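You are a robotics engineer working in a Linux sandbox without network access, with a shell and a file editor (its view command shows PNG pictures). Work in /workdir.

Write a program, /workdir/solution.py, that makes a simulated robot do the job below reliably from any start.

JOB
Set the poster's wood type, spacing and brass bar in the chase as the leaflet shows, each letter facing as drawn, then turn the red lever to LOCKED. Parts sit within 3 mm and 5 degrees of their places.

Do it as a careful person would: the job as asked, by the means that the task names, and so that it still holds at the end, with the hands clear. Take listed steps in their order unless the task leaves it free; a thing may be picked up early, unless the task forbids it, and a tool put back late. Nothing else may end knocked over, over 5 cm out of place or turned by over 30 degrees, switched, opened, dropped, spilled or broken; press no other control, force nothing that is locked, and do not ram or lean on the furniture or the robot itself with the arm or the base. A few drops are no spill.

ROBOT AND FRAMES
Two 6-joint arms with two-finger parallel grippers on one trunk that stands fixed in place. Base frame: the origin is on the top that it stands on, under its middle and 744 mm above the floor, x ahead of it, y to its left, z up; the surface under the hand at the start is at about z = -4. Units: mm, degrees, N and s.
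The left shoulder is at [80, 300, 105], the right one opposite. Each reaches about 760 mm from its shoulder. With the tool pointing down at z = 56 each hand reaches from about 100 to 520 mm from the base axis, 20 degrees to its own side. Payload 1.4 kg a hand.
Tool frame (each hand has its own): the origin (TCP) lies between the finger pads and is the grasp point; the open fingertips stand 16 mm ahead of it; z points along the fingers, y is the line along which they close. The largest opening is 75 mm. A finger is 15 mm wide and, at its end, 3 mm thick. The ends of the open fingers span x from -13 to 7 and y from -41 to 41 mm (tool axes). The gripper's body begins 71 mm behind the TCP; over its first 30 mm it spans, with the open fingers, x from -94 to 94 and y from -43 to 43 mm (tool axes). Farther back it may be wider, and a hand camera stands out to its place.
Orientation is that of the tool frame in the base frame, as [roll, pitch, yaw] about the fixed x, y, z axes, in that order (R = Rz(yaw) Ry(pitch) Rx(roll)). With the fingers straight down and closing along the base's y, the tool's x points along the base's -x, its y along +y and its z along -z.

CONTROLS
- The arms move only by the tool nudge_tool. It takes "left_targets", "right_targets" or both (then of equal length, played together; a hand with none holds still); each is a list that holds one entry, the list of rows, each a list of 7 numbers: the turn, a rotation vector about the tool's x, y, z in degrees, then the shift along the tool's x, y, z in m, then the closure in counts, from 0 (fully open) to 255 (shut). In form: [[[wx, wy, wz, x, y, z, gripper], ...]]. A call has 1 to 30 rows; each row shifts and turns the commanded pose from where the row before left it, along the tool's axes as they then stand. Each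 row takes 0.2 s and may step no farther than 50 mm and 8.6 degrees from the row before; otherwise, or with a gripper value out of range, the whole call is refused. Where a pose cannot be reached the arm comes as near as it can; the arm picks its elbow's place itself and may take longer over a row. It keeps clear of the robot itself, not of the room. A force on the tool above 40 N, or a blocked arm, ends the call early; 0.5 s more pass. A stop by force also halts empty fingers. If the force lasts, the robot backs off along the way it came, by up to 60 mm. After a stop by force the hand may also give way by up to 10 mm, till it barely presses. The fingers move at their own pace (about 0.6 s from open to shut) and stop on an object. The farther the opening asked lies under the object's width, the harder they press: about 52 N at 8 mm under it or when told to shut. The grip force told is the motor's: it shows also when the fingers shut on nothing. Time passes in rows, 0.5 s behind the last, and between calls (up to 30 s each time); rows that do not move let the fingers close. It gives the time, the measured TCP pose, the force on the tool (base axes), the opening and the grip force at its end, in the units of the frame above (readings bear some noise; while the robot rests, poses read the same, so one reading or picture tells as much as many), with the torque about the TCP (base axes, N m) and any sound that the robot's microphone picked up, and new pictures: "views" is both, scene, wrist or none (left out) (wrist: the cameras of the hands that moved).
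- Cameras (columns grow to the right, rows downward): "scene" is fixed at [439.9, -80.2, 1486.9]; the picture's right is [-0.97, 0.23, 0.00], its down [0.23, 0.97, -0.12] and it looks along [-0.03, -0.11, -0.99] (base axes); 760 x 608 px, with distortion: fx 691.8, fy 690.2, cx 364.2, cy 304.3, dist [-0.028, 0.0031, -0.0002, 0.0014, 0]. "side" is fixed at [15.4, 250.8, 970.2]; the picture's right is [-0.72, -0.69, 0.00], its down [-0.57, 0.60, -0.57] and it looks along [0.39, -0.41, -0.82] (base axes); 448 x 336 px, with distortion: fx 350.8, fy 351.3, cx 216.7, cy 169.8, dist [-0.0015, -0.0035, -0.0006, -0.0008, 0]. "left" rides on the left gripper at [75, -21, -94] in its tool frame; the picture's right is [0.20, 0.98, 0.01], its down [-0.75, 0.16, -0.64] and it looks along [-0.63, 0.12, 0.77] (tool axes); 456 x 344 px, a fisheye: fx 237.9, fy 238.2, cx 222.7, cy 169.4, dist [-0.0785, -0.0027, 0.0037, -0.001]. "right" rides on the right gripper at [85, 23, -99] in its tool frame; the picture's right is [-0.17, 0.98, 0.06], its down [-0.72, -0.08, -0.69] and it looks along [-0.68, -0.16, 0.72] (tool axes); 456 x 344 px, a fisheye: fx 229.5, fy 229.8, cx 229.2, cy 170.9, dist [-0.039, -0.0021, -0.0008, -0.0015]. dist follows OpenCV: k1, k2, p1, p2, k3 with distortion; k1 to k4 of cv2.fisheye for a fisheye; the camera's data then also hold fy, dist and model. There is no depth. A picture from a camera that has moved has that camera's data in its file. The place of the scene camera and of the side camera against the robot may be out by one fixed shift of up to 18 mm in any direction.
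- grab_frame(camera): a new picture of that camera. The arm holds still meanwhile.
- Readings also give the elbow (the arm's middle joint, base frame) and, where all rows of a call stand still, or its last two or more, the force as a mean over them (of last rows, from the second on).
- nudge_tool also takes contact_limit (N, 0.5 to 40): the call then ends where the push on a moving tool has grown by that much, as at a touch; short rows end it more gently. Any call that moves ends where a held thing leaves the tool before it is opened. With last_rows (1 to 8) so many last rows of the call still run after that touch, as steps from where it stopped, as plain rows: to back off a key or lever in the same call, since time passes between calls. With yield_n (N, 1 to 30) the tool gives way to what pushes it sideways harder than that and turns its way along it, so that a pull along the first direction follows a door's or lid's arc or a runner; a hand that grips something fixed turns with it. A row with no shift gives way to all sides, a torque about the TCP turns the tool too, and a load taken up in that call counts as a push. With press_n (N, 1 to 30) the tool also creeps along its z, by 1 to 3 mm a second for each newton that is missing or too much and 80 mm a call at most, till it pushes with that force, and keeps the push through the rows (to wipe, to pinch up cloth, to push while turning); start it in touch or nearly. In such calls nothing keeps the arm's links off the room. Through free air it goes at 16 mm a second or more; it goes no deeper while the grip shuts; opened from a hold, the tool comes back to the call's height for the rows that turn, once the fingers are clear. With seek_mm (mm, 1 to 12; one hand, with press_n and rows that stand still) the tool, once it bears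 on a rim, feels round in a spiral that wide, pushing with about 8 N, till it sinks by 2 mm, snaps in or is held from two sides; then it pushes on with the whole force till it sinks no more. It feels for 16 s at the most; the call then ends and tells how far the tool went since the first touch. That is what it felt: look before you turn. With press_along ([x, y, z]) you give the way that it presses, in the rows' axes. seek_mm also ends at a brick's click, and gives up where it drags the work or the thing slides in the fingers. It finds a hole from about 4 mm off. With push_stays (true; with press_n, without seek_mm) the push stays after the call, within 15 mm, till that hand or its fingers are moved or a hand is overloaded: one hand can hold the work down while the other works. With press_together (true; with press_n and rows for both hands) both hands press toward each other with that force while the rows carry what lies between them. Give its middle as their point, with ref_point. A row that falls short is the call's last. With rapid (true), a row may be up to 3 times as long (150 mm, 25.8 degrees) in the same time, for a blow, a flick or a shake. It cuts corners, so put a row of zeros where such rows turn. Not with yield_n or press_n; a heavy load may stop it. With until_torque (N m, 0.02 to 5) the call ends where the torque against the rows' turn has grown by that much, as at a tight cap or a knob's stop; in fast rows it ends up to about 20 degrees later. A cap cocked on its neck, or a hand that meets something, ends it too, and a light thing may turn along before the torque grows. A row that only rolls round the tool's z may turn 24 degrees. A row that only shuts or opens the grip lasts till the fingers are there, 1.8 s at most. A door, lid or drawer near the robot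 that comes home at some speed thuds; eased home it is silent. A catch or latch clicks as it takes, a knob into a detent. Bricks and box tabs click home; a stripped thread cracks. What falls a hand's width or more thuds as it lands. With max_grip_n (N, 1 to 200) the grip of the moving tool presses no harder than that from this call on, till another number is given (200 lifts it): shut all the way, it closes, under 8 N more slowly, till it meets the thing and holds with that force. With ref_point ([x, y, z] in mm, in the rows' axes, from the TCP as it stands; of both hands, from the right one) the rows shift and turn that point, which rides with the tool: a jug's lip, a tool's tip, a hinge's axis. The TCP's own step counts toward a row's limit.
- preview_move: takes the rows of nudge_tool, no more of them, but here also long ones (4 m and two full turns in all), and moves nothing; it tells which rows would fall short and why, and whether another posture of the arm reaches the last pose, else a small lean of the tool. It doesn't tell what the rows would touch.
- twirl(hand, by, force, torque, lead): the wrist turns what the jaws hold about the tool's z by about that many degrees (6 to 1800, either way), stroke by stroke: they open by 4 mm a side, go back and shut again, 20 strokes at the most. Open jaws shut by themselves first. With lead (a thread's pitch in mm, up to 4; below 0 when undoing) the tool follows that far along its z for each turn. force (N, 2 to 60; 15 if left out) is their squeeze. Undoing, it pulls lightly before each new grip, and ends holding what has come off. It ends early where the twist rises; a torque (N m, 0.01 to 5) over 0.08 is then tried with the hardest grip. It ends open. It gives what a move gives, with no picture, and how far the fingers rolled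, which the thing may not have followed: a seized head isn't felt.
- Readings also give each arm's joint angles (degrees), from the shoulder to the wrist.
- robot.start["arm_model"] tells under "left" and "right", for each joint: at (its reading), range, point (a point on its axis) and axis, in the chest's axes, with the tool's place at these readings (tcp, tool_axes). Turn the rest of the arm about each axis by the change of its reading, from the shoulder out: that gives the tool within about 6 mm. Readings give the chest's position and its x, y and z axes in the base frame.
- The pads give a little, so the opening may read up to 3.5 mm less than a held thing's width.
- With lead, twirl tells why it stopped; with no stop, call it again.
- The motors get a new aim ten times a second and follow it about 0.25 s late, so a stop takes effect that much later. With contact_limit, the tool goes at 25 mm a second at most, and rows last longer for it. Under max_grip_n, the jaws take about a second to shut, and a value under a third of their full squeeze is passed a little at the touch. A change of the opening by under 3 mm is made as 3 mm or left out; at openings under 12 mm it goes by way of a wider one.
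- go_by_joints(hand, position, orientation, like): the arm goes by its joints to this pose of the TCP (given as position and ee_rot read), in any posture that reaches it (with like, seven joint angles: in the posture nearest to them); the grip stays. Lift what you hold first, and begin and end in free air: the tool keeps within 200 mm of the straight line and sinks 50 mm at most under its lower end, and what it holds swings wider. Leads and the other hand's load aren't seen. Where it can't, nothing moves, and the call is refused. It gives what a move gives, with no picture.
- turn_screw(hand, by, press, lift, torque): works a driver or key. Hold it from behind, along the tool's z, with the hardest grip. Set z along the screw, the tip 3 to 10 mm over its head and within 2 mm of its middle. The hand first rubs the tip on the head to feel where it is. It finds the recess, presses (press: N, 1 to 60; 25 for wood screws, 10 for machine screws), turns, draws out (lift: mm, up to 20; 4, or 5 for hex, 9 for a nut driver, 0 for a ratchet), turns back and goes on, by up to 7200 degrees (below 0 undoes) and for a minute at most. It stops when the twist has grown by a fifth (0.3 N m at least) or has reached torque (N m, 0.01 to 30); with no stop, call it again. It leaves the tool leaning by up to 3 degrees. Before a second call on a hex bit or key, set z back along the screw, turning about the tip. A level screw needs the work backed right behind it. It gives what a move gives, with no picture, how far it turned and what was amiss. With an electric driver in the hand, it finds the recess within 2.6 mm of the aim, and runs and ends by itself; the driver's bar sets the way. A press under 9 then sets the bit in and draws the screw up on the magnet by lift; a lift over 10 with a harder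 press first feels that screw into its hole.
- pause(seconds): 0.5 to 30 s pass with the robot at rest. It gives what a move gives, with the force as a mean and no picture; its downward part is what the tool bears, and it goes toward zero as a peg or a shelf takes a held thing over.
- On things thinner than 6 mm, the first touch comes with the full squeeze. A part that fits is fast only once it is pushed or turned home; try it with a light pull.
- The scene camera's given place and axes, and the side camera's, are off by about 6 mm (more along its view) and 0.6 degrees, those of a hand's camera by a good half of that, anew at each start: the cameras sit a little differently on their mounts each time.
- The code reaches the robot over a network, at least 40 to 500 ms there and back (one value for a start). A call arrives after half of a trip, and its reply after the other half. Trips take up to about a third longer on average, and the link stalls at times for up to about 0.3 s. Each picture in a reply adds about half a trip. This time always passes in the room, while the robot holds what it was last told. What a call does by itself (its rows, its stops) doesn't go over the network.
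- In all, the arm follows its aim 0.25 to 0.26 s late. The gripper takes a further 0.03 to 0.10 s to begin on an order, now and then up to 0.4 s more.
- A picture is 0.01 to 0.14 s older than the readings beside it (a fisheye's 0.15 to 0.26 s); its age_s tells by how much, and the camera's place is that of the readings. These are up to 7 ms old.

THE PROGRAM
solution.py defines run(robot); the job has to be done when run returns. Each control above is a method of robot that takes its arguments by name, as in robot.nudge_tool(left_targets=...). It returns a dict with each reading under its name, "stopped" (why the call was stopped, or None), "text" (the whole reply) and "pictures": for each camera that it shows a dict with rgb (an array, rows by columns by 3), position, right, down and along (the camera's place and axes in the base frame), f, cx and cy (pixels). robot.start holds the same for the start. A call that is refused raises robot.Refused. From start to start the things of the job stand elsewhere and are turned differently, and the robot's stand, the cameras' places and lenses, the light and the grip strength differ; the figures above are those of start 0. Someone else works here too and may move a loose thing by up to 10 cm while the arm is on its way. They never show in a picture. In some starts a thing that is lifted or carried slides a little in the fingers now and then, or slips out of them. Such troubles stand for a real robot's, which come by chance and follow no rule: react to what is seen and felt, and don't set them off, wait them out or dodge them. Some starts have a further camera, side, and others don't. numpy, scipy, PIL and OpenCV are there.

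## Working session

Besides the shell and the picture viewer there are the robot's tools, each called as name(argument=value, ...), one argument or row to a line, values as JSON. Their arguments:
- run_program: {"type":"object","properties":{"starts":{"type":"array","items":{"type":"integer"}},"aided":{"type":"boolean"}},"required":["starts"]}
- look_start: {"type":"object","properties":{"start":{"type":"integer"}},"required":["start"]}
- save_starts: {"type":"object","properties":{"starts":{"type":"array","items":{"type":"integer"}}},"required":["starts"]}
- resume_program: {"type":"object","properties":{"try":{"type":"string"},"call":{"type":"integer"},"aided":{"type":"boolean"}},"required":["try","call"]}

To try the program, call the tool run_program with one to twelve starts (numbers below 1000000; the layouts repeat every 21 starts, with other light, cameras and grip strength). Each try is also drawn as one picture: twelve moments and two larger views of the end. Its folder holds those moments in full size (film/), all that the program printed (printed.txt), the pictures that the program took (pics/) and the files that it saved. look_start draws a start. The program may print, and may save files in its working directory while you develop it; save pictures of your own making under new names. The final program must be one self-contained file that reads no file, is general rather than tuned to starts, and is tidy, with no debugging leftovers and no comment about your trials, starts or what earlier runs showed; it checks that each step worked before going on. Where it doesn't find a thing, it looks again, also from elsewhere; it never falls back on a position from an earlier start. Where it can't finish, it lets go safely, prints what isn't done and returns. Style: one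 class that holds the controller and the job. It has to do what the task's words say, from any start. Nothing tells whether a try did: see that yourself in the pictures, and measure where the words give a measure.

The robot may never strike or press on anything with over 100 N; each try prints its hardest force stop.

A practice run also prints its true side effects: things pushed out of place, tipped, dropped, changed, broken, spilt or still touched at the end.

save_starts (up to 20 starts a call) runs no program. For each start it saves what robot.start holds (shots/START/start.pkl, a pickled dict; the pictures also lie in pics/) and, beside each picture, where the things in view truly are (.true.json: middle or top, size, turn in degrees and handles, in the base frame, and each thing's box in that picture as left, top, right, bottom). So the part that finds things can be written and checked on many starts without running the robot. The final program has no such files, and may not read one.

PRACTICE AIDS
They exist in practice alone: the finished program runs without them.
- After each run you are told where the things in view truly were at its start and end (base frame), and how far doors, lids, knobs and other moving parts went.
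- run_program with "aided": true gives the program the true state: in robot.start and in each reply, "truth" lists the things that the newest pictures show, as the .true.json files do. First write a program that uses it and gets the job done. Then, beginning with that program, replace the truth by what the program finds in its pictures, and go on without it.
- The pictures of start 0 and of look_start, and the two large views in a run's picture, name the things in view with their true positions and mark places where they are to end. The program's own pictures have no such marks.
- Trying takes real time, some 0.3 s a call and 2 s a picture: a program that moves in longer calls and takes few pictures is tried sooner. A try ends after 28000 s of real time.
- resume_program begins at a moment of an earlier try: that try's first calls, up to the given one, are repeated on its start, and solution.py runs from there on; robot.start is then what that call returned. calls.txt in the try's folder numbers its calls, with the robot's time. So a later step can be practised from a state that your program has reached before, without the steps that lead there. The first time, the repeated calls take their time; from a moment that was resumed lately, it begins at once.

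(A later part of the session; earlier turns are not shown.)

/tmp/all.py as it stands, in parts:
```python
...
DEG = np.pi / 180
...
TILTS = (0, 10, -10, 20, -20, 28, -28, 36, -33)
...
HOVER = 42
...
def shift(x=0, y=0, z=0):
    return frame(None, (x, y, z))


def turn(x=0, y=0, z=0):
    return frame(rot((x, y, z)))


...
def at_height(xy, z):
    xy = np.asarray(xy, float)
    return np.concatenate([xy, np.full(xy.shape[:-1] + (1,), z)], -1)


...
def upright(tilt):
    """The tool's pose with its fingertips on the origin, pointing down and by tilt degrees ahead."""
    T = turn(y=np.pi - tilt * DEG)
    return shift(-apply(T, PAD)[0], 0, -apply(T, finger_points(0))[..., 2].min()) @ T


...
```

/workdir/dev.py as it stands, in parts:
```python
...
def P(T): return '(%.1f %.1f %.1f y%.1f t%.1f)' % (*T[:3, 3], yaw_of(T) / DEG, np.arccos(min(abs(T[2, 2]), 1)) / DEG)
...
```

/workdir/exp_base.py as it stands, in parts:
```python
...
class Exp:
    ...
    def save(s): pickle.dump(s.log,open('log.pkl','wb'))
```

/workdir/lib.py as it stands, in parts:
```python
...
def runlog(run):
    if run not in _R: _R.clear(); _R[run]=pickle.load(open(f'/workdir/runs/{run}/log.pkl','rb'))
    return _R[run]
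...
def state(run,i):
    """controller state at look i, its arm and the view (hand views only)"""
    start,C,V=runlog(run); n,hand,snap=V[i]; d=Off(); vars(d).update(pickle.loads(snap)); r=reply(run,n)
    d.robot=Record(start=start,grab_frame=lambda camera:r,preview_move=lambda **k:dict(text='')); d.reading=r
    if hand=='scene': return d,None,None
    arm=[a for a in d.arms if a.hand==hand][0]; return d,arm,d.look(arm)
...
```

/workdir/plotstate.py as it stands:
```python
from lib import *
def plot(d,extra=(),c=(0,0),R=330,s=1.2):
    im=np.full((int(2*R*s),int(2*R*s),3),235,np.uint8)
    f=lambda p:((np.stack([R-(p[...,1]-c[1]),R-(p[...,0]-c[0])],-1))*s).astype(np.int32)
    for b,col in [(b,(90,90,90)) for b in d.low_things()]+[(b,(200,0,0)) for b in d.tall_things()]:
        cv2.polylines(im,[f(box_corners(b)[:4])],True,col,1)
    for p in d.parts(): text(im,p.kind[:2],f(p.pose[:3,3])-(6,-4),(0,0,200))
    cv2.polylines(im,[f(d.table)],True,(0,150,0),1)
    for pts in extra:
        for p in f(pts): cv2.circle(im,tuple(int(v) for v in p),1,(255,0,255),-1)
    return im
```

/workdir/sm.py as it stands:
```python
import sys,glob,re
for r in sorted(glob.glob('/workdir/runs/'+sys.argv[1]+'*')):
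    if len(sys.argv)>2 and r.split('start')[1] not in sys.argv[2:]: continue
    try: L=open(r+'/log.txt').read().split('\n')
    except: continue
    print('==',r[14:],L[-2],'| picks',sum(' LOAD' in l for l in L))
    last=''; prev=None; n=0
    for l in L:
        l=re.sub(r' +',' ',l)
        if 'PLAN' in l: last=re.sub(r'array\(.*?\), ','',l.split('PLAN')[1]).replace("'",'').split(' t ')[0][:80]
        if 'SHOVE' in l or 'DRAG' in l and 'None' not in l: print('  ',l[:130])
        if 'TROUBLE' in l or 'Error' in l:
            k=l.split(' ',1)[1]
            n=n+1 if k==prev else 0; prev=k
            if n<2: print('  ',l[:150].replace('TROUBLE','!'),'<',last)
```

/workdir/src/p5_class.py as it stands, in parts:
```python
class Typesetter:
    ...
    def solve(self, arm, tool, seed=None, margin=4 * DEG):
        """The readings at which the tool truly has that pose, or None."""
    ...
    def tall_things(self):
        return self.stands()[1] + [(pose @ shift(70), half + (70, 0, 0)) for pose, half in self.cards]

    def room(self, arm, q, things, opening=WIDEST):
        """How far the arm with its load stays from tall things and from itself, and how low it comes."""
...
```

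View /workdir/v/a.png

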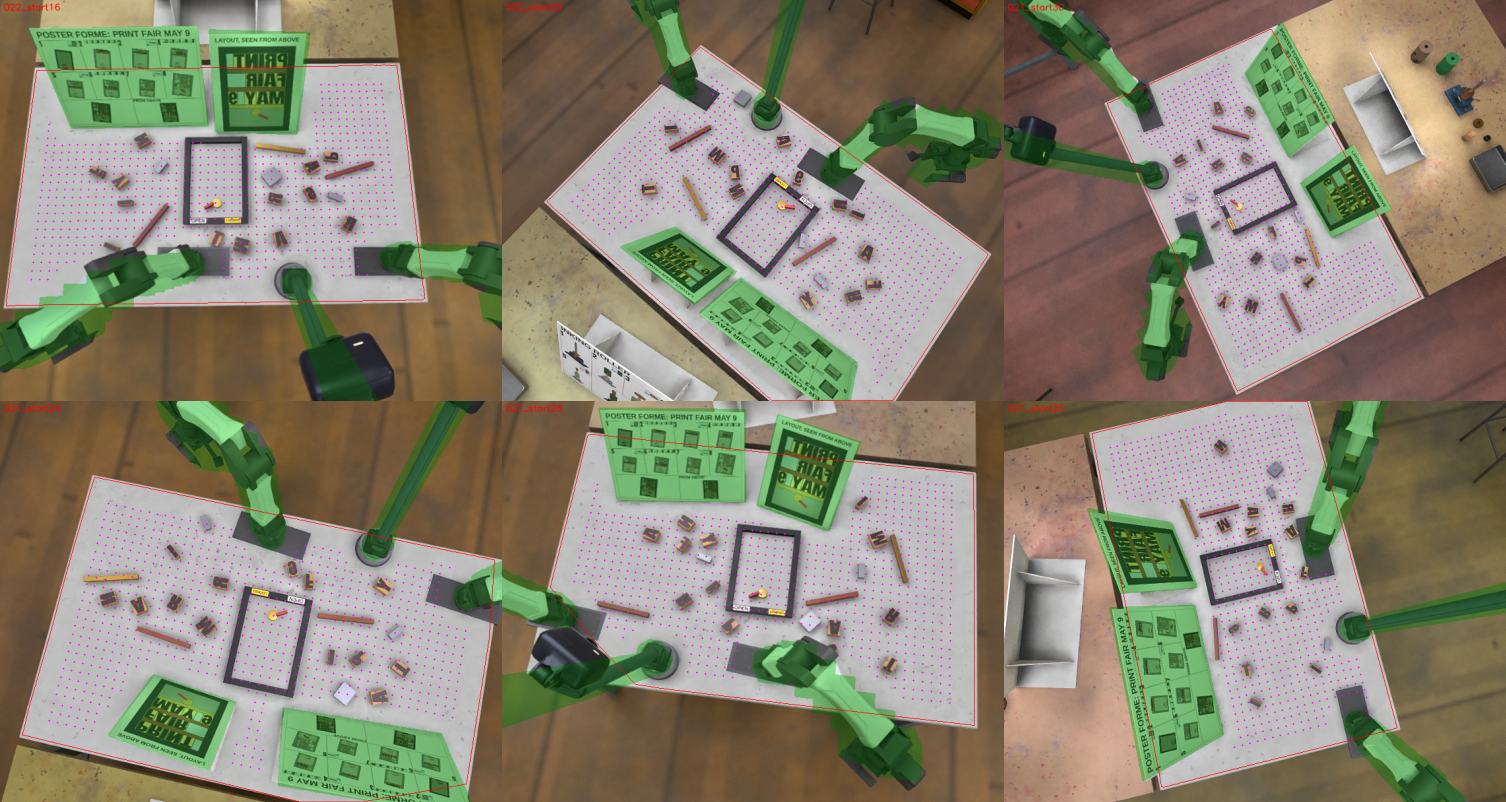

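run_program(
  starts=[16,100,109,105,106,107,108,110,111,112],
)

```text
start 16: the program ran to its end; ended at 1471 s after 867 calls; force stops 0; side effects: none; picture: runs/023_start16/film.png
truly, at the start (base frame, mm): poster letter p middle [388.0, -132.0, 7.0], turned 174.0 degrees; poster letter r middle [250.0, 49.0, 7.0], turned -14.0 degrees; poster letter i middle [100.0, 546.0, 7.0], turned 158.0 degrees; poster letter n middle [444.0, 474.0, 7.0], turned -148.0 degrees; poster letter t middle [128.0, 228.0, 7.0], turned -116.0 degrees; narrow spacing block middle [356.0, 410.0, 2.0], turned 53.0 degrees; reglet strip middle [168.0, 431.0, 2.0], turned -36.0 degrees; poster letter f middle [338.0, 610.0, 7.0], turned 154.0 degrees; poster letter a middle [126.0, 36.0, 7.0], turned -73.0 degrees; poster letter i middle [237.0, 514.0, 7.0], turned -176.0 degrees; poster letter r middle [171.0, -176.0, 7.0], turned -118.0 degrees; wide spacing block middle [323.0, 58.0, 2.0], turned 127.0 degrees; reglet strip middle [345.0, -190.0, 2.0], turned 107.0 degrees; poster letter m middle [105.0, 153.0, 7.0], turned 165.0 degrees; poster letter a middle [354.0, -70.0, 7.0], turned -156.0 degrees; poster letter y middle [307.0, 536.0, 7.0], turned 42.0 degrees
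truly, at the end (base frame, mm): poster letter p middle [414.0, 170.0, 12.0], turned -89.0 degrees; poster letter r middle [413.0, 200.0, 12.0], turned -89.0 degrees; poster letter i middle [354.0, 223.0, 12.0], turned -89.0 degrees; poster letter n middle [413.0, 250.0, 12.0], turned 91.0 degrees; poster letter t middle [412.0, 283.0, 12.0], turned -89.0 degrees; narrow spacing block middle [412.0, 307.0, 8.0], turned -89.0 degrees; reglet strip middle [383.0, 235.0, 8.0], turned 91.0 degrees; poster letter f middle [355.0, 166.0, 12.0], turned -89.0 degrees; poster letter a middle [355.0, 197.0, 12.0], turned -89.0 degrees; poster letter i middle [413.0, 224.0, 12.0], turned 91.0 degrees; poster letter r middle [354.0, 247.0, 12.0], turned -89.0 degrees; wide spacing block middle [353.0, 289.0, 8.0], turned -89.0 degrees; reglet strip middle [325.0, 233.0, 8.0], turned -89.0 degrees; poster letter m middle [297.0, 175.0, 12.0], turned -89.0 degrees; poster letter a middle [296.0, 216.0, 12.0], turned -89.0 degrees; poster letter y middle [296.0, 252.0, 12.0], turned -89.0 degrees

start 100: the program ran to its end; ended at 1434 s after 1013 calls; force stops 0; side effects: none; picture: runs/023_start100/film.png
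truly, at the start (base frame, mm): poster letter p middle [388.0, -132.0, 7.0], turned 174.0 degrees; poster letter r middle [250.0, 49.0, 7.0], turned -14.0 degrees; poster letter i middle [100.0, 546.0, 7.0], turned 158.0 degrees; poster letter n middle [444.0, 474.0, 7.0], turned -148.0 degrees; poster letter t middle [128.0, 228.0, 7.0], turned -116.0 degrees; narrow spacing block middle [356.0, 410.0, 2.0], turned 53.0 degrees; reglet strip middle [168.0, 431.0, 2.0], turned -36.0 degrees; poster letter f middle [338.0, 610.0, 7.0], turned 154.0 degrees; poster letter a middle [126.0, 36.0, 7.0], turned -73.0 degrees; poster letter i middle [237.0, 514.0, 7.0], turned -176.0 degrees; poster letter r middle [171.0, -176.0, 7.0], turned -118.0 degrees; wide spacing block middle [323.0, 58.0, 2.0], turned 127.0 degrees; reglet strip middle [345.0, -190.0, 2.0], turned 107.0 degrees; poster letter m middle [105.0, 153.0, 7.0], turned 165.0 degrees; poster letter a middle [354.0, -70.0, 7.0], turned -156.0 degrees; poster letter y middle [307.0, 536.0, 7.0], turned 42.0 degrees
truly, at the end (base frame, mm): poster letter p middle [414.0, 169.0, 12.0], turned -89.0 degrees; poster letter r middle [414.0, 200.0, 12.0], turned -89.0 degrees; poster letter i middle [100.0, 546.0, 7.0], turned 158.0 degrees; poster letter n middle [413.0, 250.0, 12.0], turned 91.0 degrees; poster letter t middle [412.0, 282.0, 12.0], turned -89.0 degrees; narrow spacing block middle [411.0, 307.0, 8.0], turned -89.0 degrees; reglet strip middle [168.0, 431.0, 2.0], turned -36.0 degrees; poster letter f middle [338.0, 610.0, 7.0], turned 154.0 degrees; poster letter a middle [126.0, 36.0, 7.0], turned -73.0 degrees; poster letter i middle [413.0, 224.0, 12.0], turned 91.0 degrees; poster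 letter r middle [171.0, -176.0, 7.0], turned -118.0 degrees; wide spacing block middle [323.0, 58.0, 2.0], turned 127.0 degrees; reglet strip middle [345.0, -190.0, 2.0], turned 107.0 degrees; poster letter m middle [105.0, 153.0, 7.0], turned 165.0 degrees; poster letter a middle [354.0, -70.0, 7.0], turned -156.0 degrees; poster letter y middle [307.0, 536.0, 7.0], turned 42.0 degrees
Stopped: a place is out of reach. Not set: narrow, T, N, I, R, P, reglet, F, A, I, R, wide, reglet, 9, narrow, Y, A, M, bar. The lever is not locked.

start 109: the program ran to its end; ended at 1529 s after 947 calls; force stops 0; side effects: none; picture: runs/023_start109/film.png
truly, at the start (base frame, mm): poster letter p middle [184.0, -107.0, 2.0], turned 44.0 degrees; poster letter r middle [120.0, -447.0, 2.0], turned 87.0 degrees; poster letter i middle [151.0, 105.0, 2.0], turned -137.0 degrees; poster letter n middle [301.0, -719.0, 2.0], turned -141.0 degrees; poster letter t middle [372.0, 59.0, 2.0], turned -180.0 degrees; narrow spacing block middle [164.0, -518.0, -2.0], turned -164.0 degrees; reglet strip middle [450.0, -62.0, -2.0], turned -98.0 degrees; poster letter f middle [117.0, -217.0, 2.0], turned -23.0 degrees; poster letter a middle [240.0, -461.0, 2.0], turned 80.0 degrees; poster letter i middle [367.0, 169.0, 2.0], turned -130.0 degrees; poster letter r middle [275.0, -110.0, 2.0], turned 44.0 degrees; wide spacing block middle [132.0, -598.0, -2.0], turned 34.0 degrees; reglet strip middle [353.0, -492.0, -2.0], turned 3.0 degrees; poster letter m middle [348.0, -436.0, 2.0], turned 16.0 degrees; poster letter a middle [127.0, -364.0, 2.0], turned 22.0 degrees; poster letter y middle [260.0, -396.0, 2.0], turned -80.0 degrees
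truly, at the end (base frame, mm): poster letter p middle [411.0, -319.0, 7.0], turned -89.0 degrees; poster letter r middle [358.0, -251.0, 7.0], turned -89.0 degrees; poster letter i middle [410.0, -272.0, 7.0], turned 91.0 degrees; poster letter n middle [410.0, -249.0, 7.0], turned 91.0 degrees; poster letter t middle [409.0, -220.0, 7.0], turned -89.0 degrees; narrow spacing block middle [408.0, -199.0, 3.0], turned 91.0 degrees; reglet strip middle [333.0, -264.0, 3.0], turned 91.0 degrees; poster letter f middle [360.0, -323.0, 7.0], turned -89.0 degrees; poster letter a middle [359.0, -296.0, 7.0], turned -89.0 degrees; poster letter i middle [359.0, -272.0, 7.0], turned 91.0 degrees; poster letter r middle [411.0, -293.0, 7.0], turned -89.0 degrees; wide spacing block middle [357.0, -215.0, 3.0], turned -89.0 degrees; reglet strip middle [384.0, -263.0, 3.0], turned -89.0 degrees; poster letter m middle [309.0, -315.0, 7.0], turned -89.0 degrees; poster letter a middle [308.0, -280.0, 7.0], turned -89.0 degrees; poster letter y middle [307.0, -248.0, 7.0], turned -89.0 degrees

start 105: the program ran to its end; ended at 1344 s after 747 calls; force stops 0; side effects: none; picture: runs/023_start105/film.png
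truly, at the start (base frame, mm): poster letter p middle [569.0, -585.0, 8.0], turned -178.0 degrees; poster letter r middle [349.0, 126.0, 8.0], turned -49.0 degrees; poster letter i middle [199.0, -48.0, 8.0], turned 46.0 degrees; poster letter n middle [587.0, -511.0, 8.0], turned -57.0 degrees; poster letter t middle [326.0, -387.0, 8.0], turned 172.0 degrees; narrow spacing block middle [466.0, 90.0, 4.0], turned 88.0 degrees; reglet strip middle [376.0, -614.0, 4.0], turned -130.0 degrees; poster letter f middle [301.0, 171.0, 8.0], turned 124.0 degrees; poster letter a middle [303.0, -45.0, 8.0], turned -178.0 degrees; poster letter i middle [141.0, -281.0, 8.0], turned -63.0 degrees; poster letter r middle [128.0, -483.0, 8.0], turned 111.0 degrees; wide spacing block middle [126.0, -18.0, 4.0], turned 0.0 degrees; reglet strip middle [380.0, -496.0, 4.0], turned 178.0 degrees; poster letter m middle [264.0, -391.0, 8.0], turned -76.0 degrees; poster letter a middle [220.0, -712.0, 8.0], turned 159.0 degrees; poster letter y middle [222.0, 56.0, 8.0], turned -136.0 degrees
truly, at the end (base frame, mm): poster letter p middle [463.0, -295.0, 14.0], turned -84.0 degrees; poster letter r middle [395.0, -219.0, 14.0], turned -84.0 degrees; poster letter i middle [457.0, -240.0, 14.0], turned -84.0 degrees; poster letter n middle [455.0, -214.0, 14.0], turned 96.0 degrees; poster letter t middle [451.0, -181.0, 14.0], turned -84.0 degrees; narrow spacing block middle [448.0, -155.0, 9.0], turned -84.0 degrees; reglet strip middle [426.0, -231.0, 9.0], turned 96.0 degrees; poster letter f middle [404.0, -302.0, 14.0], turned -84.0 degrees; poster letter a middle [401.0, -271.0, 14.0], turned -84.0 degrees; poster letter i middle [398.0, -244.0, 14.0], turned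 96.0 degrees; poster letter r middle [460.0, -264.0, 14.0], turned -84.0 degrees; wide spacing block middle [391.0, -177.0, 9.0], turned 96.0 degrees; reglet strip middle [367.0, -237.0, 9.0], turned -84.0 degrees; poster letter m middle [344.0, -299.0, 14.0], turned -84.0 degrees; poster letter a middle [339.0, -257.0, 14.0], turned -84.0 degrees; poster letter y middle [336.0, -221.0, 14.0], turned -84.0 degrees

start 106: the program ran to its end; ended at 1349 s after 963 calls; force stops 0; side effects: none; picture: runs/023_start106/film.png
truly, at the start (base frame, mm): poster letter p middle [390.0, -94.0, 2.0], turned -100.0 degrees; poster letter r middle [336.0, 200.0, 2.0], turned -78.0 degrees; poster letter i middle [455.0, -106.0, 2.0], turned -17.0 degrees; poster letter n middle [426.0, -559.0, 2.0], turned -166.0 degrees; poster letter t middle [226.0, 179.0, 2.0], turned 156.0 degrees; narrow spacing block middle [37.0, -127.0, -2.0], turned 74.0 degrees; reglet strip middle [337.0, 129.0, -2.0], turned 18.0 degrees; poster letter f middle [294.0, -486.0, 2.0], turned -144.0 degrees; poster letter a middle [192.0, 63.0, 2.0], turned 22.0 degrees; poster letter i middle [122.0, -379.0, 2.0], turned -128.0 degrees; poster letter r middle [323.0, -416.0, 2.0], turned -86.0 degrees; wide spacing block middle [221.0, -669.0, -2.0], turned 135.0 degrees; reglet strip middle [246.0, -589.0, -2.0], turned -4.0 degrees; poster letter m middle [412.0, -441.0, 2.0], turned -65.0 degrees; poster letter a middle [420.0, -379.0, 2.0], turned -87.0 degrees; poster letter y middle [332.0, -43.0, 2.0], turned -29.0 degrees
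truly, at the end (base frame, mm): poster letter p middle [384.0, -286.0, 7.0], turned -89.0 degrees; poster letter r middle [329.0, -213.0, 7.0], turned -89.0 degrees; poster letter i middle [384.0, -236.0, 7.0], turned 91.0 degrees; poster letter n middle [383.0, -212.0, 7.0], turned 91.0 degrees; poster letter t middle [383.0, -182.0, 7.0], turned -89.0 degrees; narrow spacing block middle [383.0, -158.0, 3.0], turned -89.0 degrees; reglet strip middle [356.0, -225.0, 3.0], turned -89.0 degrees; poster letter f middle [330.0, -288.0, 7.0], turned -89.0 degrees; poster letter a middle [275.0, -242.0, 7.0], turned -89.0 degrees; poster letter i middle [329.0, -235.0, 7.0], turned 91.0 degrees; poster letter r middle [384.0, -258.0, 7.0], turned -89.0 degrees; wide spacing block middle [329.0, -175.0, 3.0], turned -89.0 degrees; reglet strip middle [302.0, -226.0, 3.0], turned 91.0 degrees; poster letter m middle [276.0, -280.0, 7.0], turned -89.0 degrees; poster letter a middle [330.0, -259.0, 7.0], turned -89.0 degrees; poster letter y middle [275.0, -209.0, 7.0], turned -89.0 degrees

start 107: the program ran to its end; ended at 1653 s after 820 calls; force stops 0; side effects: none; picture: runs/023_start107/film.png
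truly, at the start (base frame, mm): poster letter p middle [366.0, -21.0, 3.0], turned -17.0 degrees; poster letter r middle [254.0, -19.0, 3.0], turned 5.0 degrees; poster letter i middle [149.0, 443.0, 3.0], turned 165.0 degrees; poster letter n middle [82.0, -42.0, 3.0], turned 162.0 degrees; poster letter t middle [440.0, 325.0, 3.0], turned -166.0 degrees; narrow spacing block middle [425.0, 64.0, -1.0], turned -137.0 degrees; reglet strip middle [447.0, 439.0, -1.0], turned -90.0 degrees; poster letter f middle [127.0, 192.0, 3.0], turned -110.0 degrees; poster letter a middle [305.0, -265.0, 3.0], turned 49.0 degrees; poster letter i middle [320.0, 327.0, 3.0], turned 178.0 degrees; poster letter r middle [499.0, 410.0, 3.0], turned -179.0 degrees; wide spacing block middle [341.0, 54.0, -1.0], turned 166.0 degrees; reglet strip middle [218.0, -139.0, -1.0], turned -151.0 degrees; poster letter m middle [336.0, 430.0, 3.0], turned 10.0 degrees; poster letter a middle [249.0, 47.0, 3.0], turned -125.0 degrees; poster letter y middle [305.0, 544.0, 3.0], turned 133.0 degrees
truly, at the end (base frame, mm): poster letter p middle [407.0, 136.0, 8.0], turned -93.0 degrees; poster letter r middle [408.0, 164.0, 8.0], turned -93.0 degrees; poster letter i middle [356.0, 189.0, 8.0], turned -93.0 degrees; poster letter n middle [411.0, 209.0, 8.0], turned 87.0 degrees; poster letter t middle [412.0, 239.0, 8.0], turned -93.0 degrees; narrow spacing block middle [413.0, 261.0, 4.0], turned 87.0 degrees; reglet strip middle [383.0, 197.0, 4.0], turned 87.0 degrees; poster letter f middle [354.0, 136.0, 8.0], turned -93.0 degrees; poster letter a middle [303.0, 186.0, 8.0], turned -93.0 degrees; poster letter i middle [410.0, 186.0, 8.0], turned 87.0 degrees; poster letter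 r middle [357.0, 211.0, 8.0], turned -93.0 degrees; wide spacing block middle [359.0, 248.0, 4.0], turned -93.0 degrees; reglet strip middle [330.0, 200.0, 4.0], turned 87.0 degrees; poster letter m middle [301.0, 149.0, 8.0], turned -93.0 degrees; poster letter a middle [355.0, 165.0, 8.0], turned -93.0 degrees; poster letter y middle [304.0, 218.0, 8.0], turned -93.0 degrees

start 108: the program ran to its end; ended at 3030 s after 1628 calls; force stops 0; side effects: none; picture: runs/023_start108/film.png
truly, at the start (base frame, mm): poster letter p middle [327.0, 50.0, 10.0], turned -123.0 degrees; poster letter r middle [245.0, -391.0, 10.0], turned -173.0 degrees; poster letter i middle [347.0, -24.0, 10.0], turned 101.0 degrees; poster letter n middle [394.0, -682.0, 10.0], turned 35.0 degrees; poster letter t middle [314.0, 172.0, 10.0], turned -19.0 degrees; narrow spacing block middle [86.0, -495.0, 5.0], turned -48.0 degrees; reglet strip middle [227.0, -16.0, 5.0], turned 102.0 degrees; poster letter f middle [160.0, -150.0, 10.0], turned -73.0 degrees; poster letter a middle [384.0, -592.0, 10.0], turned -46.0 degrees; poster letter i middle [203.0, -554.0, 10.0], turned -33.0 degrees; poster letter r middle [343.0, -496.0, 10.0], turned -100.0 degrees; wide spacing block middle [431.0, 43.0, 5.0], turned 160.0 degrees; reglet strip middle [447.0, -494.0, 5.0], turned 90.0 degrees; poster letter m middle [378.0, -389.0, 10.0], turned -119.0 degrees; poster letter a middle [410.0, 137.0, 10.0], turned -151.0 degrees; poster letter y middle [103.0, 57.0, 10.0], turned 163.0 degrees
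truly, at the end (base frame, mm): poster letter p middle [467.0, -261.0, 15.0], turned -83.0 degrees; poster letter r middle [464.0, -230.0, 15.0], turned -83.0 degrees; poster letter i middle [403.0, -212.0, 15.0], turned -83.0 degrees; poster letter n middle [458.0, -181.0, 15.0], turned -83.0 degrees; poster letter t middle [454.0, -149.0, 15.0], turned -83.0 degrees; narrow spacing block middle [339.0, -164.0, 10.0], turned -83.0 degrees; reglet strip middle [431.0, -199.0, 10.0], turned -83.0 degrees; poster letter f middle [409.0, -269.0, 15.0], turned -83.0 degrees; poster letter a middle [346.0, -226.0, 15.0], turned -83.0 degrees; poster letter i middle [461.0, -207.0, 15.0], turned 97.0 degrees; poster letter r middle [400.0, -188.0, 15.0], turned -83.0 degrees; wide spacing block middle [395.0, -147.0, 10.0], turned -83.0 degrees; reglet strip middle [373.0, -205.0, 10.0], turned -83.0 degrees; poster letter m middle [350.0, -266.0, 15.0], turned -83.0 degrees; poster letter a middle [406.0, -238.0, 15.0], turned -83.0 degrees; poster letter y middle [342.0, -190.0, 15.0], turned -83.0 degrees

start 110: the program ran to its end; ended at 1611 s after 1417 calls; force stops 0; side effects: none; picture: runs/023_start110/film.png
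truly, at the start (base frame, mm): poster letter p middle [96.0, -7.0, 11.0], turned 169.0 degrees; poster letter r middle [491.0, -328.0, 11.0], turned 8.0 degrees; poster letter i middle [396.0, -188.0, 11.0], turned -10.0 degrees; poster letter n middle [326.0, -281.0, 11.0], turned 63.0 degrees; poster letter t middle [267.0, -251.0, 11.0], turned 164.0 degrees; narrow spacing block middle [333.0, -196.0, 7.0], turned -168.0 degrees; reglet strip middle [267.0, -496.0, 7.0], turned -61.0 degrees; poster letter f middle [370.0, 145.0, 11.0], turned 136.0 degrees; poster letter a middle [397.0, -325.0, 11.0], turned -65.0 degrees; poster letter i middle [184.0, 66.0, 11.0], turned 150.0 degrees; poster letter r middle [220.0, 246.0, 11.0], turned 46.0 degrees; wide spacing block middle [210.0, 168.0, 7.0], turned 178.0 degrees; reglet strip middle [340.0, -479.0, 7.0], turned 96.0 degrees; poster letter m middle [314.0, -339.0, 11.0], turned 47.0 degrees; poster letter a middle [191.0, 332.0, 11.0], turned -161.0 degrees; poster letter y middle [37.0, 132.0, 11.0], turned -148.0 degrees
truly, at the end (base frame, mm): poster letter p middle [414.0, -99.0, 16.0], turned -83.0 degrees; poster letter r middle [411.0, -72.0, 16.0], turned -83.0 degrees; poster letter i middle [408.0, -50.0, 16.0], turned 97.0 degrees; poster letter n middle [405.0, -26.0, 16.0], turned 97.0 degrees; poster letter t middle [402.0, 4.0, 16.0], turned -83.0 degrees; narrow spacing block middle [399.0, 27.0, 12.0], turned -83.0 degrees; reglet strip middle [327.0, -49.0, 12.0], turned 97.0 degrees; poster letter f middle [361.0, -107.0, 16.0], turned -83.0 degrees; poster letter a middle [357.0, -79.0, 16.0], turned -83.0 degrees; poster letter i middle [354.0, -55.0, 16.0], turned 97.0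 degrees; poster letter r middle [352.0, -33.0, 16.0], turned -83.0 degrees; wide spacing block middle [347.0, 4.0, 12.0], turned 97.0 degrees; reglet strip middle [380.0, -43.0, 12.0], turned -83.0 degrees; poster letter m middle [306.0, -105.0, 16.0], turned -83.0 degrees; poster letter a middle [302.0, -68.0, 16.0], turned -83.0 degrees; poster letter y middle [298.0, -35.0, 16.0], turned -83.0 degrees

start 111: the program ran to its end; ended at 1549 s after 1039 calls; force stops 0; side effects: none; picture: runs/023_start111/film.png
truly, at the start (base frame, mm): poster letter p middle [100.0, 172.0, 10.0], turned 147.0 degrees; poster letter r middle [273.0, 59.0, 10.0], turned 38.0 degrees; poster letter i middle [210.0, -317.0, 10.0], turned -29.0 degrees; poster letter n middle [258.0, -555.0, 10.0], turned 43.0 degrees; poster letter t middle [103.0, 98.0, 10.0], turned 53.0 degrees; narrow spacing block middle [123.0, -123.0, 5.0], turned -176.0 degrees; reglet strip middle [423.0, 98.0, 5.0], turned -87.0 degrees; poster letter f middle [359.0, -310.0, 10.0], turned -79.0 degrees; poster letter a middle [402.0, 233.0, 10.0], turned 170.0 degrees; poster letter i middle [94.0, -67.0, 10.0], turned -56.0 degrees; poster letter r middle [296.0, -386.0, 10.0], turned 150.0 degrees; wide spacing block middle [203.0, 245.0, 5.0], turned -108.0 degrees; reglet strip middle [144.0, -571.0, 5.0], turned -86.0 degrees; poster letter m middle [155.0, -297.0, 10.0], turned -3.0 degrees; poster letter a middle [318.0, -522.0, 10.0], turned 148.0 degrees; poster letter y middle [345.0, 4.0, 10.0], turned 88.0 degrees
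truly, at the end (base frame, mm): poster letter p middle [422.0, -229.0, 15.0], turned -91.0 degrees; poster letter r middle [423.0, -198.0, 15.0], turned -91.0 degrees; poster letter i middle [423.0, -174.0, 15.0], turned 89.0 degrees; poster letter n middle [424.0, -148.0, 15.0], turned -91.0 degrees; poster letter t middle [424.0, -115.0, 15.0], turned -91.0 degrees; narrow spacing block middle [425.0, -88.0, 11.0], turned -91.0 degrees; reglet strip middle [394.0, -161.0, 11.0], turned 89.0 degrees; poster letter f middle [362.0, -229.0, 15.0], turned -91.0 degrees; poster letter a middle [304.0, -177.0, 15.0], turned -91.0 degrees; poster letter i middle [364.0, -171.0, 15.0], turned 89.0 degrees; poster letter r middle [364.0, -147.0, 15.0], turned -91.0 degrees; wide spacing block middle [365.0, -105.0, 11.0], turned 89.0 degrees; reglet strip middle [334.0, -160.0, 11.0], turned 89.0 degrees; poster letter m middle [303.0, -218.0, 15.0], turned -91.0 degrees; poster letter a middle [363.0, -198.0, 15.0], turned -91.0 degrees; poster letter y middle [305.0, -141.0, 15.0], turned -91.0 degrees

start 112: the program ran to its end; ended at 1523 s after 756 calls; force stops 0; side effects: none; picture: runs/023_start112/film.png
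truly, at the start (base frame, mm): poster letter p middle [141.0, -169.0, 12.0], turned 53.0 degrees; poster letter r middle [184.0, -22.0, 12.0], turned 50.0 degrees; poster letter i middle [615.0, -470.0, 12.0], turned -123.0 degrees; poster letter n middle [425.0, 39.0, 12.0], turned 159.0 degrees; poster letter t middle [132.0, -631.0, 12.0], turned 69.0 degrees; narrow spacing block middle [394.0, -507.0, 7.0], turned 98.0 degrees; reglet strip middle [121.0, 144.0, 7.0], turned 89.0 degrees; poster letter f middle [356.0, 26.0, 12.0], turned -111.0 degrees; poster letter a middle [203.0, -461.0, 12.0], turned 95.0 degrees; poster letter i middle [244.0, -92.0, 12.0], turned 55.0 degrees; poster letter r middle [274.0, -614.0, 12.0], turned 65.0 degrees; wide spacing block middle [207.0, -390.0, 7.0], turned -35.0 degrees; reglet strip middle [290.0, -439.0, 7.0], turned 114.0 degrees; poster letter m middle [504.0, -538.0, 12.0], turned 33.0 degrees; poster letter a middle [365.0, 131.0, 12.0], turned -10.0 degrees; poster letter y middle [386.0, -43.0, 12.0], turned -147.0 degrees
truly, at the end (base frame, mm): poster letter p middle [434.0, -280.0, 17.0], turned -84.0 degrees; poster letter r middle [430.0, -250.0, 17.0], turned -84.0 degrees; poster letter i middle [372.0, -233.0, 17.0], turned 96.0 degrees; poster letter n middle [425.0, -202.0, 17.0], turned -84.0 degrees; poster letter t middle [422.0, -171.0, 17.0], turned -84.0 degrees; narrow spacing block middle [310.0, -186.0, 13.0], turned -84.0 degrees; reglet strip middle [343.0, -226.0, 13.0], turned -84.0 degrees; poster letter f middle [378.0, -288.0, 17.0], turned -84.0 degrees; poster letter a middle [374.0, -258.0, 17.0], turned -84.0 degrees; poster letter i middle [428.0, -227.0, 17.0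], turned -84.0 degrees; poster letter r middle [369.0, -210.0, 17.0], turned -84.0 degrees; wide spacing block middle [365.0, -170.0, 13.0], turned 96.0 degrees; reglet strip middle [399.0, -220.0, 13.0], turned -84.0 degrees; poster letter m middle [321.0, -285.0, 17.0], turned -84.0 degrees; poster letter a middle [316.0, -246.0, 17.0], turned -84.0 degrees; poster letter y middle [313.0, -212.0, 17.0], turned -84.0 degrees
```

```bash
cd /workdir && export OMP_NUM_THREADS=1; python3 sm.py 023 | cut -c1-220 | head -80
```

```text
== 023_start100 1013 time 1193 in calls 982 sim 1434.0 | picks 8
   188 ! the N is not where it was <  N (133.7 235.6 6.5 y30.4 t0.0) (left, 0, 0, 10, 1.0, False) 0.2s
   324 ! a place is out of reach <  P (-48.7 -226.3 6.5 y-0.1 t0.0) (left, 0, 0, 0, 0.0, False) 0.3s
   359 ! a place is out of reach <  P (-48.7 -226.3 6.5 y-0.1 t0.0) (left, 0, 0, 0, 0.0, False) 0.3s
== 023_start105 747 time 1343 in calls 1103 sim 1343.9 | picks 20
   111 DRAG N (200.2 -293.1 6.6 y116.3 t0.0) ('right', 3, -12, 36, array([-60., 15., 0.])) 1.4s
   124 ! the N does not lie as it seemed to <  N (142.8 -277.6 6.6 y116.3 t0.0) (right, 2, 0, 20, 2.8, False) 0.5s
   250 ! the reglet does not lie as it seemed to <  reglet (-2.1 -257.2 2.1 y172.4 t0.0) (right, 2, 0, 0, 0.0, False) 0.1s
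   343 SHOVE I (-215.2 -21.0 6.6 y111.4 t0.0) ('right', array([ 98.13, 36.17, -57.61]), '(-225.2 5.0 13.7 y88.3 t23.7)', array([ 23.9
== 023_start106 963 time 1391 in calls 1135 sim 1348.6 | picks 23
   635 ! the narrow has slid too far in the fingers <  narrow (39.8 -436.3 1.9 y16.4 t0.0) (right, 2, 0, 0, 0.0, False) 0.1s
== 023_start107 820 time 1551 in calls 1293 sim 1652.9 | picks 21
   506 ! the reglet does not lie as it seemed to <  reglet (-65.3 -331.1 1.9 y32.0 t0.0) (left, 0, 0, 0, 0.0, False) 0.1s
== 023_start108 1628 time 2939 in calls 2092 sim 3030.4 | picks 23
   159 ! the I is not where it was <  I (7.3 180.8 6.5 y93.6 t0.0) (right, 0, 0, 0, 0.0, False) 0.2s
   522 ! the I is nowhere to be seen <  A (-74.0 175.5 6.5 y89.9 t0.0) (right, 0, 0, 0, 0.0, False) 0.2s
   543 ! the I does not lie as it seemed to <  I (32.6 105.9 6.5 y146.8 t0.0) (right, 3, 0, 0, 5.5, (-25.0 175.0 6.5 y30.0 t0.
   681 ! the I is nowhere to be seen <  I (32.6 105.9 6.5 y146.8 t0.0) (right, 3, 0, 0, 5.5, (-25.0 175.0 6.5 y30.0 t0.
   817 ! the I is nowhere to be seen <  I (32.6 105.9 6.5 y146.8 t0.0) (right, 3, 0, 0, 5.5, (-25.0 175.0 6.5 y30.0 t0.
   842 ! the I does not lie as it seemed to <  I (30.0 103.4 6.5 y151.1 t0.0) (left, 1, 0, 28, 12.2, (-75.0 175.0 6.5 y120.0 t
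   976 ! the I is nowhere to be seen <  I (30.0 103.4 6.5 y151.1 t0.0) (left, 1, 0, 28, 12.2, (-75.0 175.0 6.5 y120.0 t
   1110 ! the I is nowhere to be seen <  I (30.0 103.4 6.5 y151.1 t0.0) (left, 1, 0, 28, 12.2, (-75.0 175.0 6.5 y120.0 t
   1128 SHOVE I (34.7 102.8 6.5 y44.7 t0.0) None 8.2s
   1128 DRAG I (34.7 102.8 6.5 y44.7 t0.0) ('right', 3, 36, 0, array([-30., 0., 0.])) 3.0s
   1131 ! the I does not lie as it seemed to <  I (34.7 102.8 6.5 y44.7 t0.0) None 0.5s
   1548 ! the bar is not where it was <  bar (-445.0 -114.1 2.1 y144.8 t0.0) (right, 2, 0, 0, 1.3, False) 1.3s
== 023_start109 947 time 1487 in calls 1220 sim 1528.6 | picks 21
   335 SHOVE F (-202.7 51.7 5.7 y-22.6 t0.0) ('left', array([ 57.45, -514.54, -63.19]), '(-203.7 13.3 14.9 y-15.0 t22.7)', array([ 3.
   342 ! the left arm fell short <  F (-202.7 51.7 5.7 y-22.6 t0.0) None 15.5s
   379 SHOVE F (-202.7 51.7 5.7 y-24.0 t0.0) ('left', array([ 57.45, -514.54, -63.19]), '(-199.7 12.3 14.3 y-11.2 t21.3)', array([-1.
   788 SHOVE A (-196.5 -95.0 5.7 y20.9 t0.0) ('right', array([ 66.92, -61.02, -62.42]), '(-190.3 -55.6 13.8 y39.2 t34.8)', array([ 0.
== 023_start110 1417 time 1614 in calls 1254 sim 1610.5 | picks 23
   376 DRAG F (76.2 184.7 5.9 y128.5 t0.0) ('left', 1, 0, 0, array([-30., -15., 0.])) 1.6s
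== 023_start111 1039 time 1543 in calls 1268 sim 1549.3 | picks 22
   371 ! something is in the right hand's way <  I (-227.9 86.1 6.6 y125.1 t0.0) (right, 0, 0, 10, 1.0, False) 11.0s
   475 ! stopped in row 6 (right hand): the held thing left the tool; the commanded pose is now the measured one <  R (-21.1 -226.0 6.6 y152.8 t0.0) (right, 2, 0, 0, 0.0, False) 0.5s
== 023_start112 756 time 1542 in calls 1274 sim 1522.8 | picks 19
   322 DRAG I (253.1 -271.0 6.3 y50.2 t0.0) ('right', 3, 12, 36, array([-60., 15., 0.])) 1.2s
   338 ! the I does not lie as it seemed to <  I (194.1 -255.2 6.3 y49.8 t0.0) (right, 3, 0, 28, 4.7, (0.0 175.0 6.3 y30.0 t0.
== 023_start16 867 time 1490 in calls 1158 sim 1470.8 | picks 22
```

```bash
cd /workdir && grep -vE "^[0-9]+ +mv|refit" runs/023_start100/log.txt | cut -c1-220 | tail -70
```

```text
661  PUSHED T -0.4 z 1.3
666  PUSHED N -0.3 z 1.8
671  PUSHED I -0.7 z 0.6
676  PUSHED R -0.4 z 3.7
682  PUSHED P -0.7 z 2.8
682 TROUBLE a place is out of reach
691  PUSHED narrow -0.5 z 1.3
696  PUSHED T -0.3 z 3.2
702  PUSHED N -0.3 z 2.9
707  PUSHED I -0.6 z 2.2
712  PUSHED R -0.1 z 3.8
717  PUSHED P -0.7 z 2.2
717 TROUBLE a place is out of reach
726  PUSHED narrow -0.4 z 1.2
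731  PUSHED T -0.3 z 1.5
736  PUSHED N -0.7 z 1.3
742  PUSHED I -0.5 z 1.4
748  PUSHED R -0.4 z 4.0
753  PUSHED P -0.9 z 2.4
753 TROUBLE a place is out of reach
762  PUSHED narrow -0.2 z 1.9
767  PUSHED T -0.3 z 2.3
773  PUSHED N -0.5 z 2.2
778  PUSHED I -0.6 z 1.7
784  PUSHED R -0.3 z 4.3
789  PUSHED P -0.8 z 3.1
789 TROUBLE a place is out of reach
798  PUSHED narrow -0.1 z 2.1
803  PUSHED T -0.1 z 2.6
809  PUSHED N -0.2 z 2.9
815  PUSHED I -0.6 z 1.1
821  PUSHED R -0.6 z 3.2
827  PUSHED P -0.7 z 2.5
827 TROUBLE a place is out of reach
836  PUSHED narrow -0.0 z 2.3
841  PUSHED T -0.3 z 2.0
846  PUSHED N -0.4 z 1.7
852  PUSHED I -0.4 z 2.7
857  PUSHED R -0.6 z 2.0
863  PUSHED P -0.7 z 2.4
863 TROUBLE a place is out of reach
872  PUSHED narrow -0.5 z 1.3
877  PUSHED T -0.2 z 1.6
882  PUSHED N -0.2 z 2.2
887  PUSHED I -0.4 z 2.9
892  PUSHED R -0.7 z 1.8
897  PUSHED P -0.4 z 3.5
897 TROUBLE a place is out of reach
906  PUSHED narrow 0.2 z 2.9
911  PUSHED T -0.3 z 1.4
917  PUSHED N -0.2 z 1.7
922  PUSHED I -0.1 z 2.7
927  PUSHED R -0.4 z 2.3
932  PUSHED P -0.8 z 2.4
932 TROUBLE a place is out of reach
941  PUSHED narrow 0.2 z 3.2
946  PUSHED T -0.3 z 1.5
951  PUSHED N -0.1 z 3.1
956  PUSHED I -0.1 z 3.3
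962  PUSHED R -0.4 z 2.1
968  PUSHED P -0.7 z 2.7
968 TROUBLE a place is out of reach
977  PUSHED narrow 0.3 z 2.8
983  PUSHED T -0.4 z 1.7
989  PUSHED N -0.2 z 1.8
995  PUSHED I -0.3 z 2.0
1001  PUSHED R -0.4 z 1.5
1006  PUSHED P -0.5 z 2.0
1006 TROUBLE a place is out of reach
1013 time 1193 in calls 982 sim 1434.0
```

```bash
cd /workdir && export OMP_NUM_THREADS=1; grep -E "look [0-9]+" runs/023_start100/log.txt | tail -3; cat > t_look.py <<'EOF'
from plotstate import *
from PIL import Image
ims=[]
for run in ('023_start100','023_start16'):
    start,C,V=runlog(run); i=len(V)-1 if run.endswith('100') else 36
    d,arm,v=state(run,i)
    print(run,[ (P(p),h) for p,h in d.cards])
    spot=d.lines[0][0].pose[:3,3]*(1,0,0)
    for arm in d.arms:
        for yaw in (0,30,-30,60,-60,90,-90,135,-135,180):
            out=[]
            for tilt in TILTS:
                tool=shift(*at_height(spot[:2],15))@turn(z=yaw*DEG)@shift(45)@upright(tilt)
                r=[]
                for pose in (shift(z=HOVER)@tool,tool):
                    q=d.solve(arm,pose); r.append(None if q is None else int(d.room(arm,q,d.tall_things())[0]))
                out.append(r)
            if arm.hand=='left': print(arm.hand,yaw,out)
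    ims.append(plot(d))
Image.fromarray(np.hstack(ims)).save('v/a.png')
EOF
python3 t_look.py
```

```text
270   look 36 left
278   look 37 left
288   look 38 left
023_start100 [('(241.4 -132.0 142.8 y-0.0 t30.0)', array([  3.  , 132.08, 164.84])), ('(267.6 252.0 139.6 y-0.0 t30.0)', array([  3. , 223.6, 161.2]))]
left 0 [[None, -17], [26, 5], [None, None], [35, 14], [None, None], [35, 14], [None, None], [35, 14], [None, None]]
left 30 [[5, -2], [18, -2], [None, None], [23, 2], [None, None], [24, 3], [None, None], [24, 3], [None, None]]
left -30 [[5, -15], [18, 3], [None, None], [25, 9], [None, None], [25, 9], [None, None], [26, 9], [None, None]]
left 60 [[33, 16], [33, 16], [33, 14], [33, 17], [None, 3], [33, 17], [None, None], [33, 17], [None, None]]
left -60 [[19, -1], [26, 5], [None, -9], [27, 6], [None, None], [27, 6], [None, None], [28, 7], [None, None]]
left 90 [[57, 43], [57, 44], [57, 43], [58, 39], [57, 43], [55, 35], [57, 40], [52, 31], [58, 30]]
left -90 [[42, 21], [42, 21], [42, 21], [42, 21], [None, 21], [42, 21], [None, 20], [42, 21], [None, None]]
left 135 [[None, None], [None, None], [None, None], [None, None], [None, None], [None, None], [None, None], [None, None], [None, None]]
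left -135 [[76, 57], [None, None], [76, 57], [None, None], [76, 55], [None, None], [77, 40], [None, None], [72, 30]]
left 180 [[None, None], [None, None], [None, None], [None, None], [None, None], [None, None], [None, None], [None, None], [None, None]]
023_start16 [('(241.8 -132.8 142.8 y-3.0 t30.0)', array([  3.  , 132.08, 164.84])), ('(267.6 252.0 139.6 y-0.0 t30.0)', array([  3. , 223.6, 161.2]))]
left 0 [[None, -12], [25, 4], [None, None], [25, 4], [None, None], [25, 4], [None, None], [26, 5], [None, None]]
left 30 [[11, -1], [24, 3], [None, None], [26, 8], [None, None], [26, 8], [None, None], [27, 9], [None, None]]
left -30 [[10, -10], [23, 2], [None, None], [23, 2], [None, None], [23, 2], [None, None], [24, 3], [None, None]]
left 60 [[37, 18], [38, 18], [35, 14], [38, 18], [None, 3], [37, 19], [None, None], [37, 19], [None, None]]
left -60 [[23, 2], [31, 10], [None, -6], [32, 11], [None, None], [32, 11], [None, None], [33, 12], [None, None]]
left 90 [[60, 44], [60, 45], [60, 44], [61, 44], [60, 44], [61, 40], [61, 40], [58, 32], [61, 30]]
left -90 [[46, 25], [46, 25], [46, 25], [46, 25], [None, 25], [46, 25], [None, 20], [46, 25], [None, None]]
left 135 [[None, None], [None, None], [None, None], [None, None], [None, None], [None, None], [None, None], [None, None], [None, None]]
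left -135 [[79, 61], [None, None], [79, 61], [None, None], [80, 55], [None, None], [80, 40], [None, None], [72, 30]]
left 180 [[None, None], [None, None], [None, None], [None, None], [None, None], [None, None], [None, None], [None, None], [None, None]]
```

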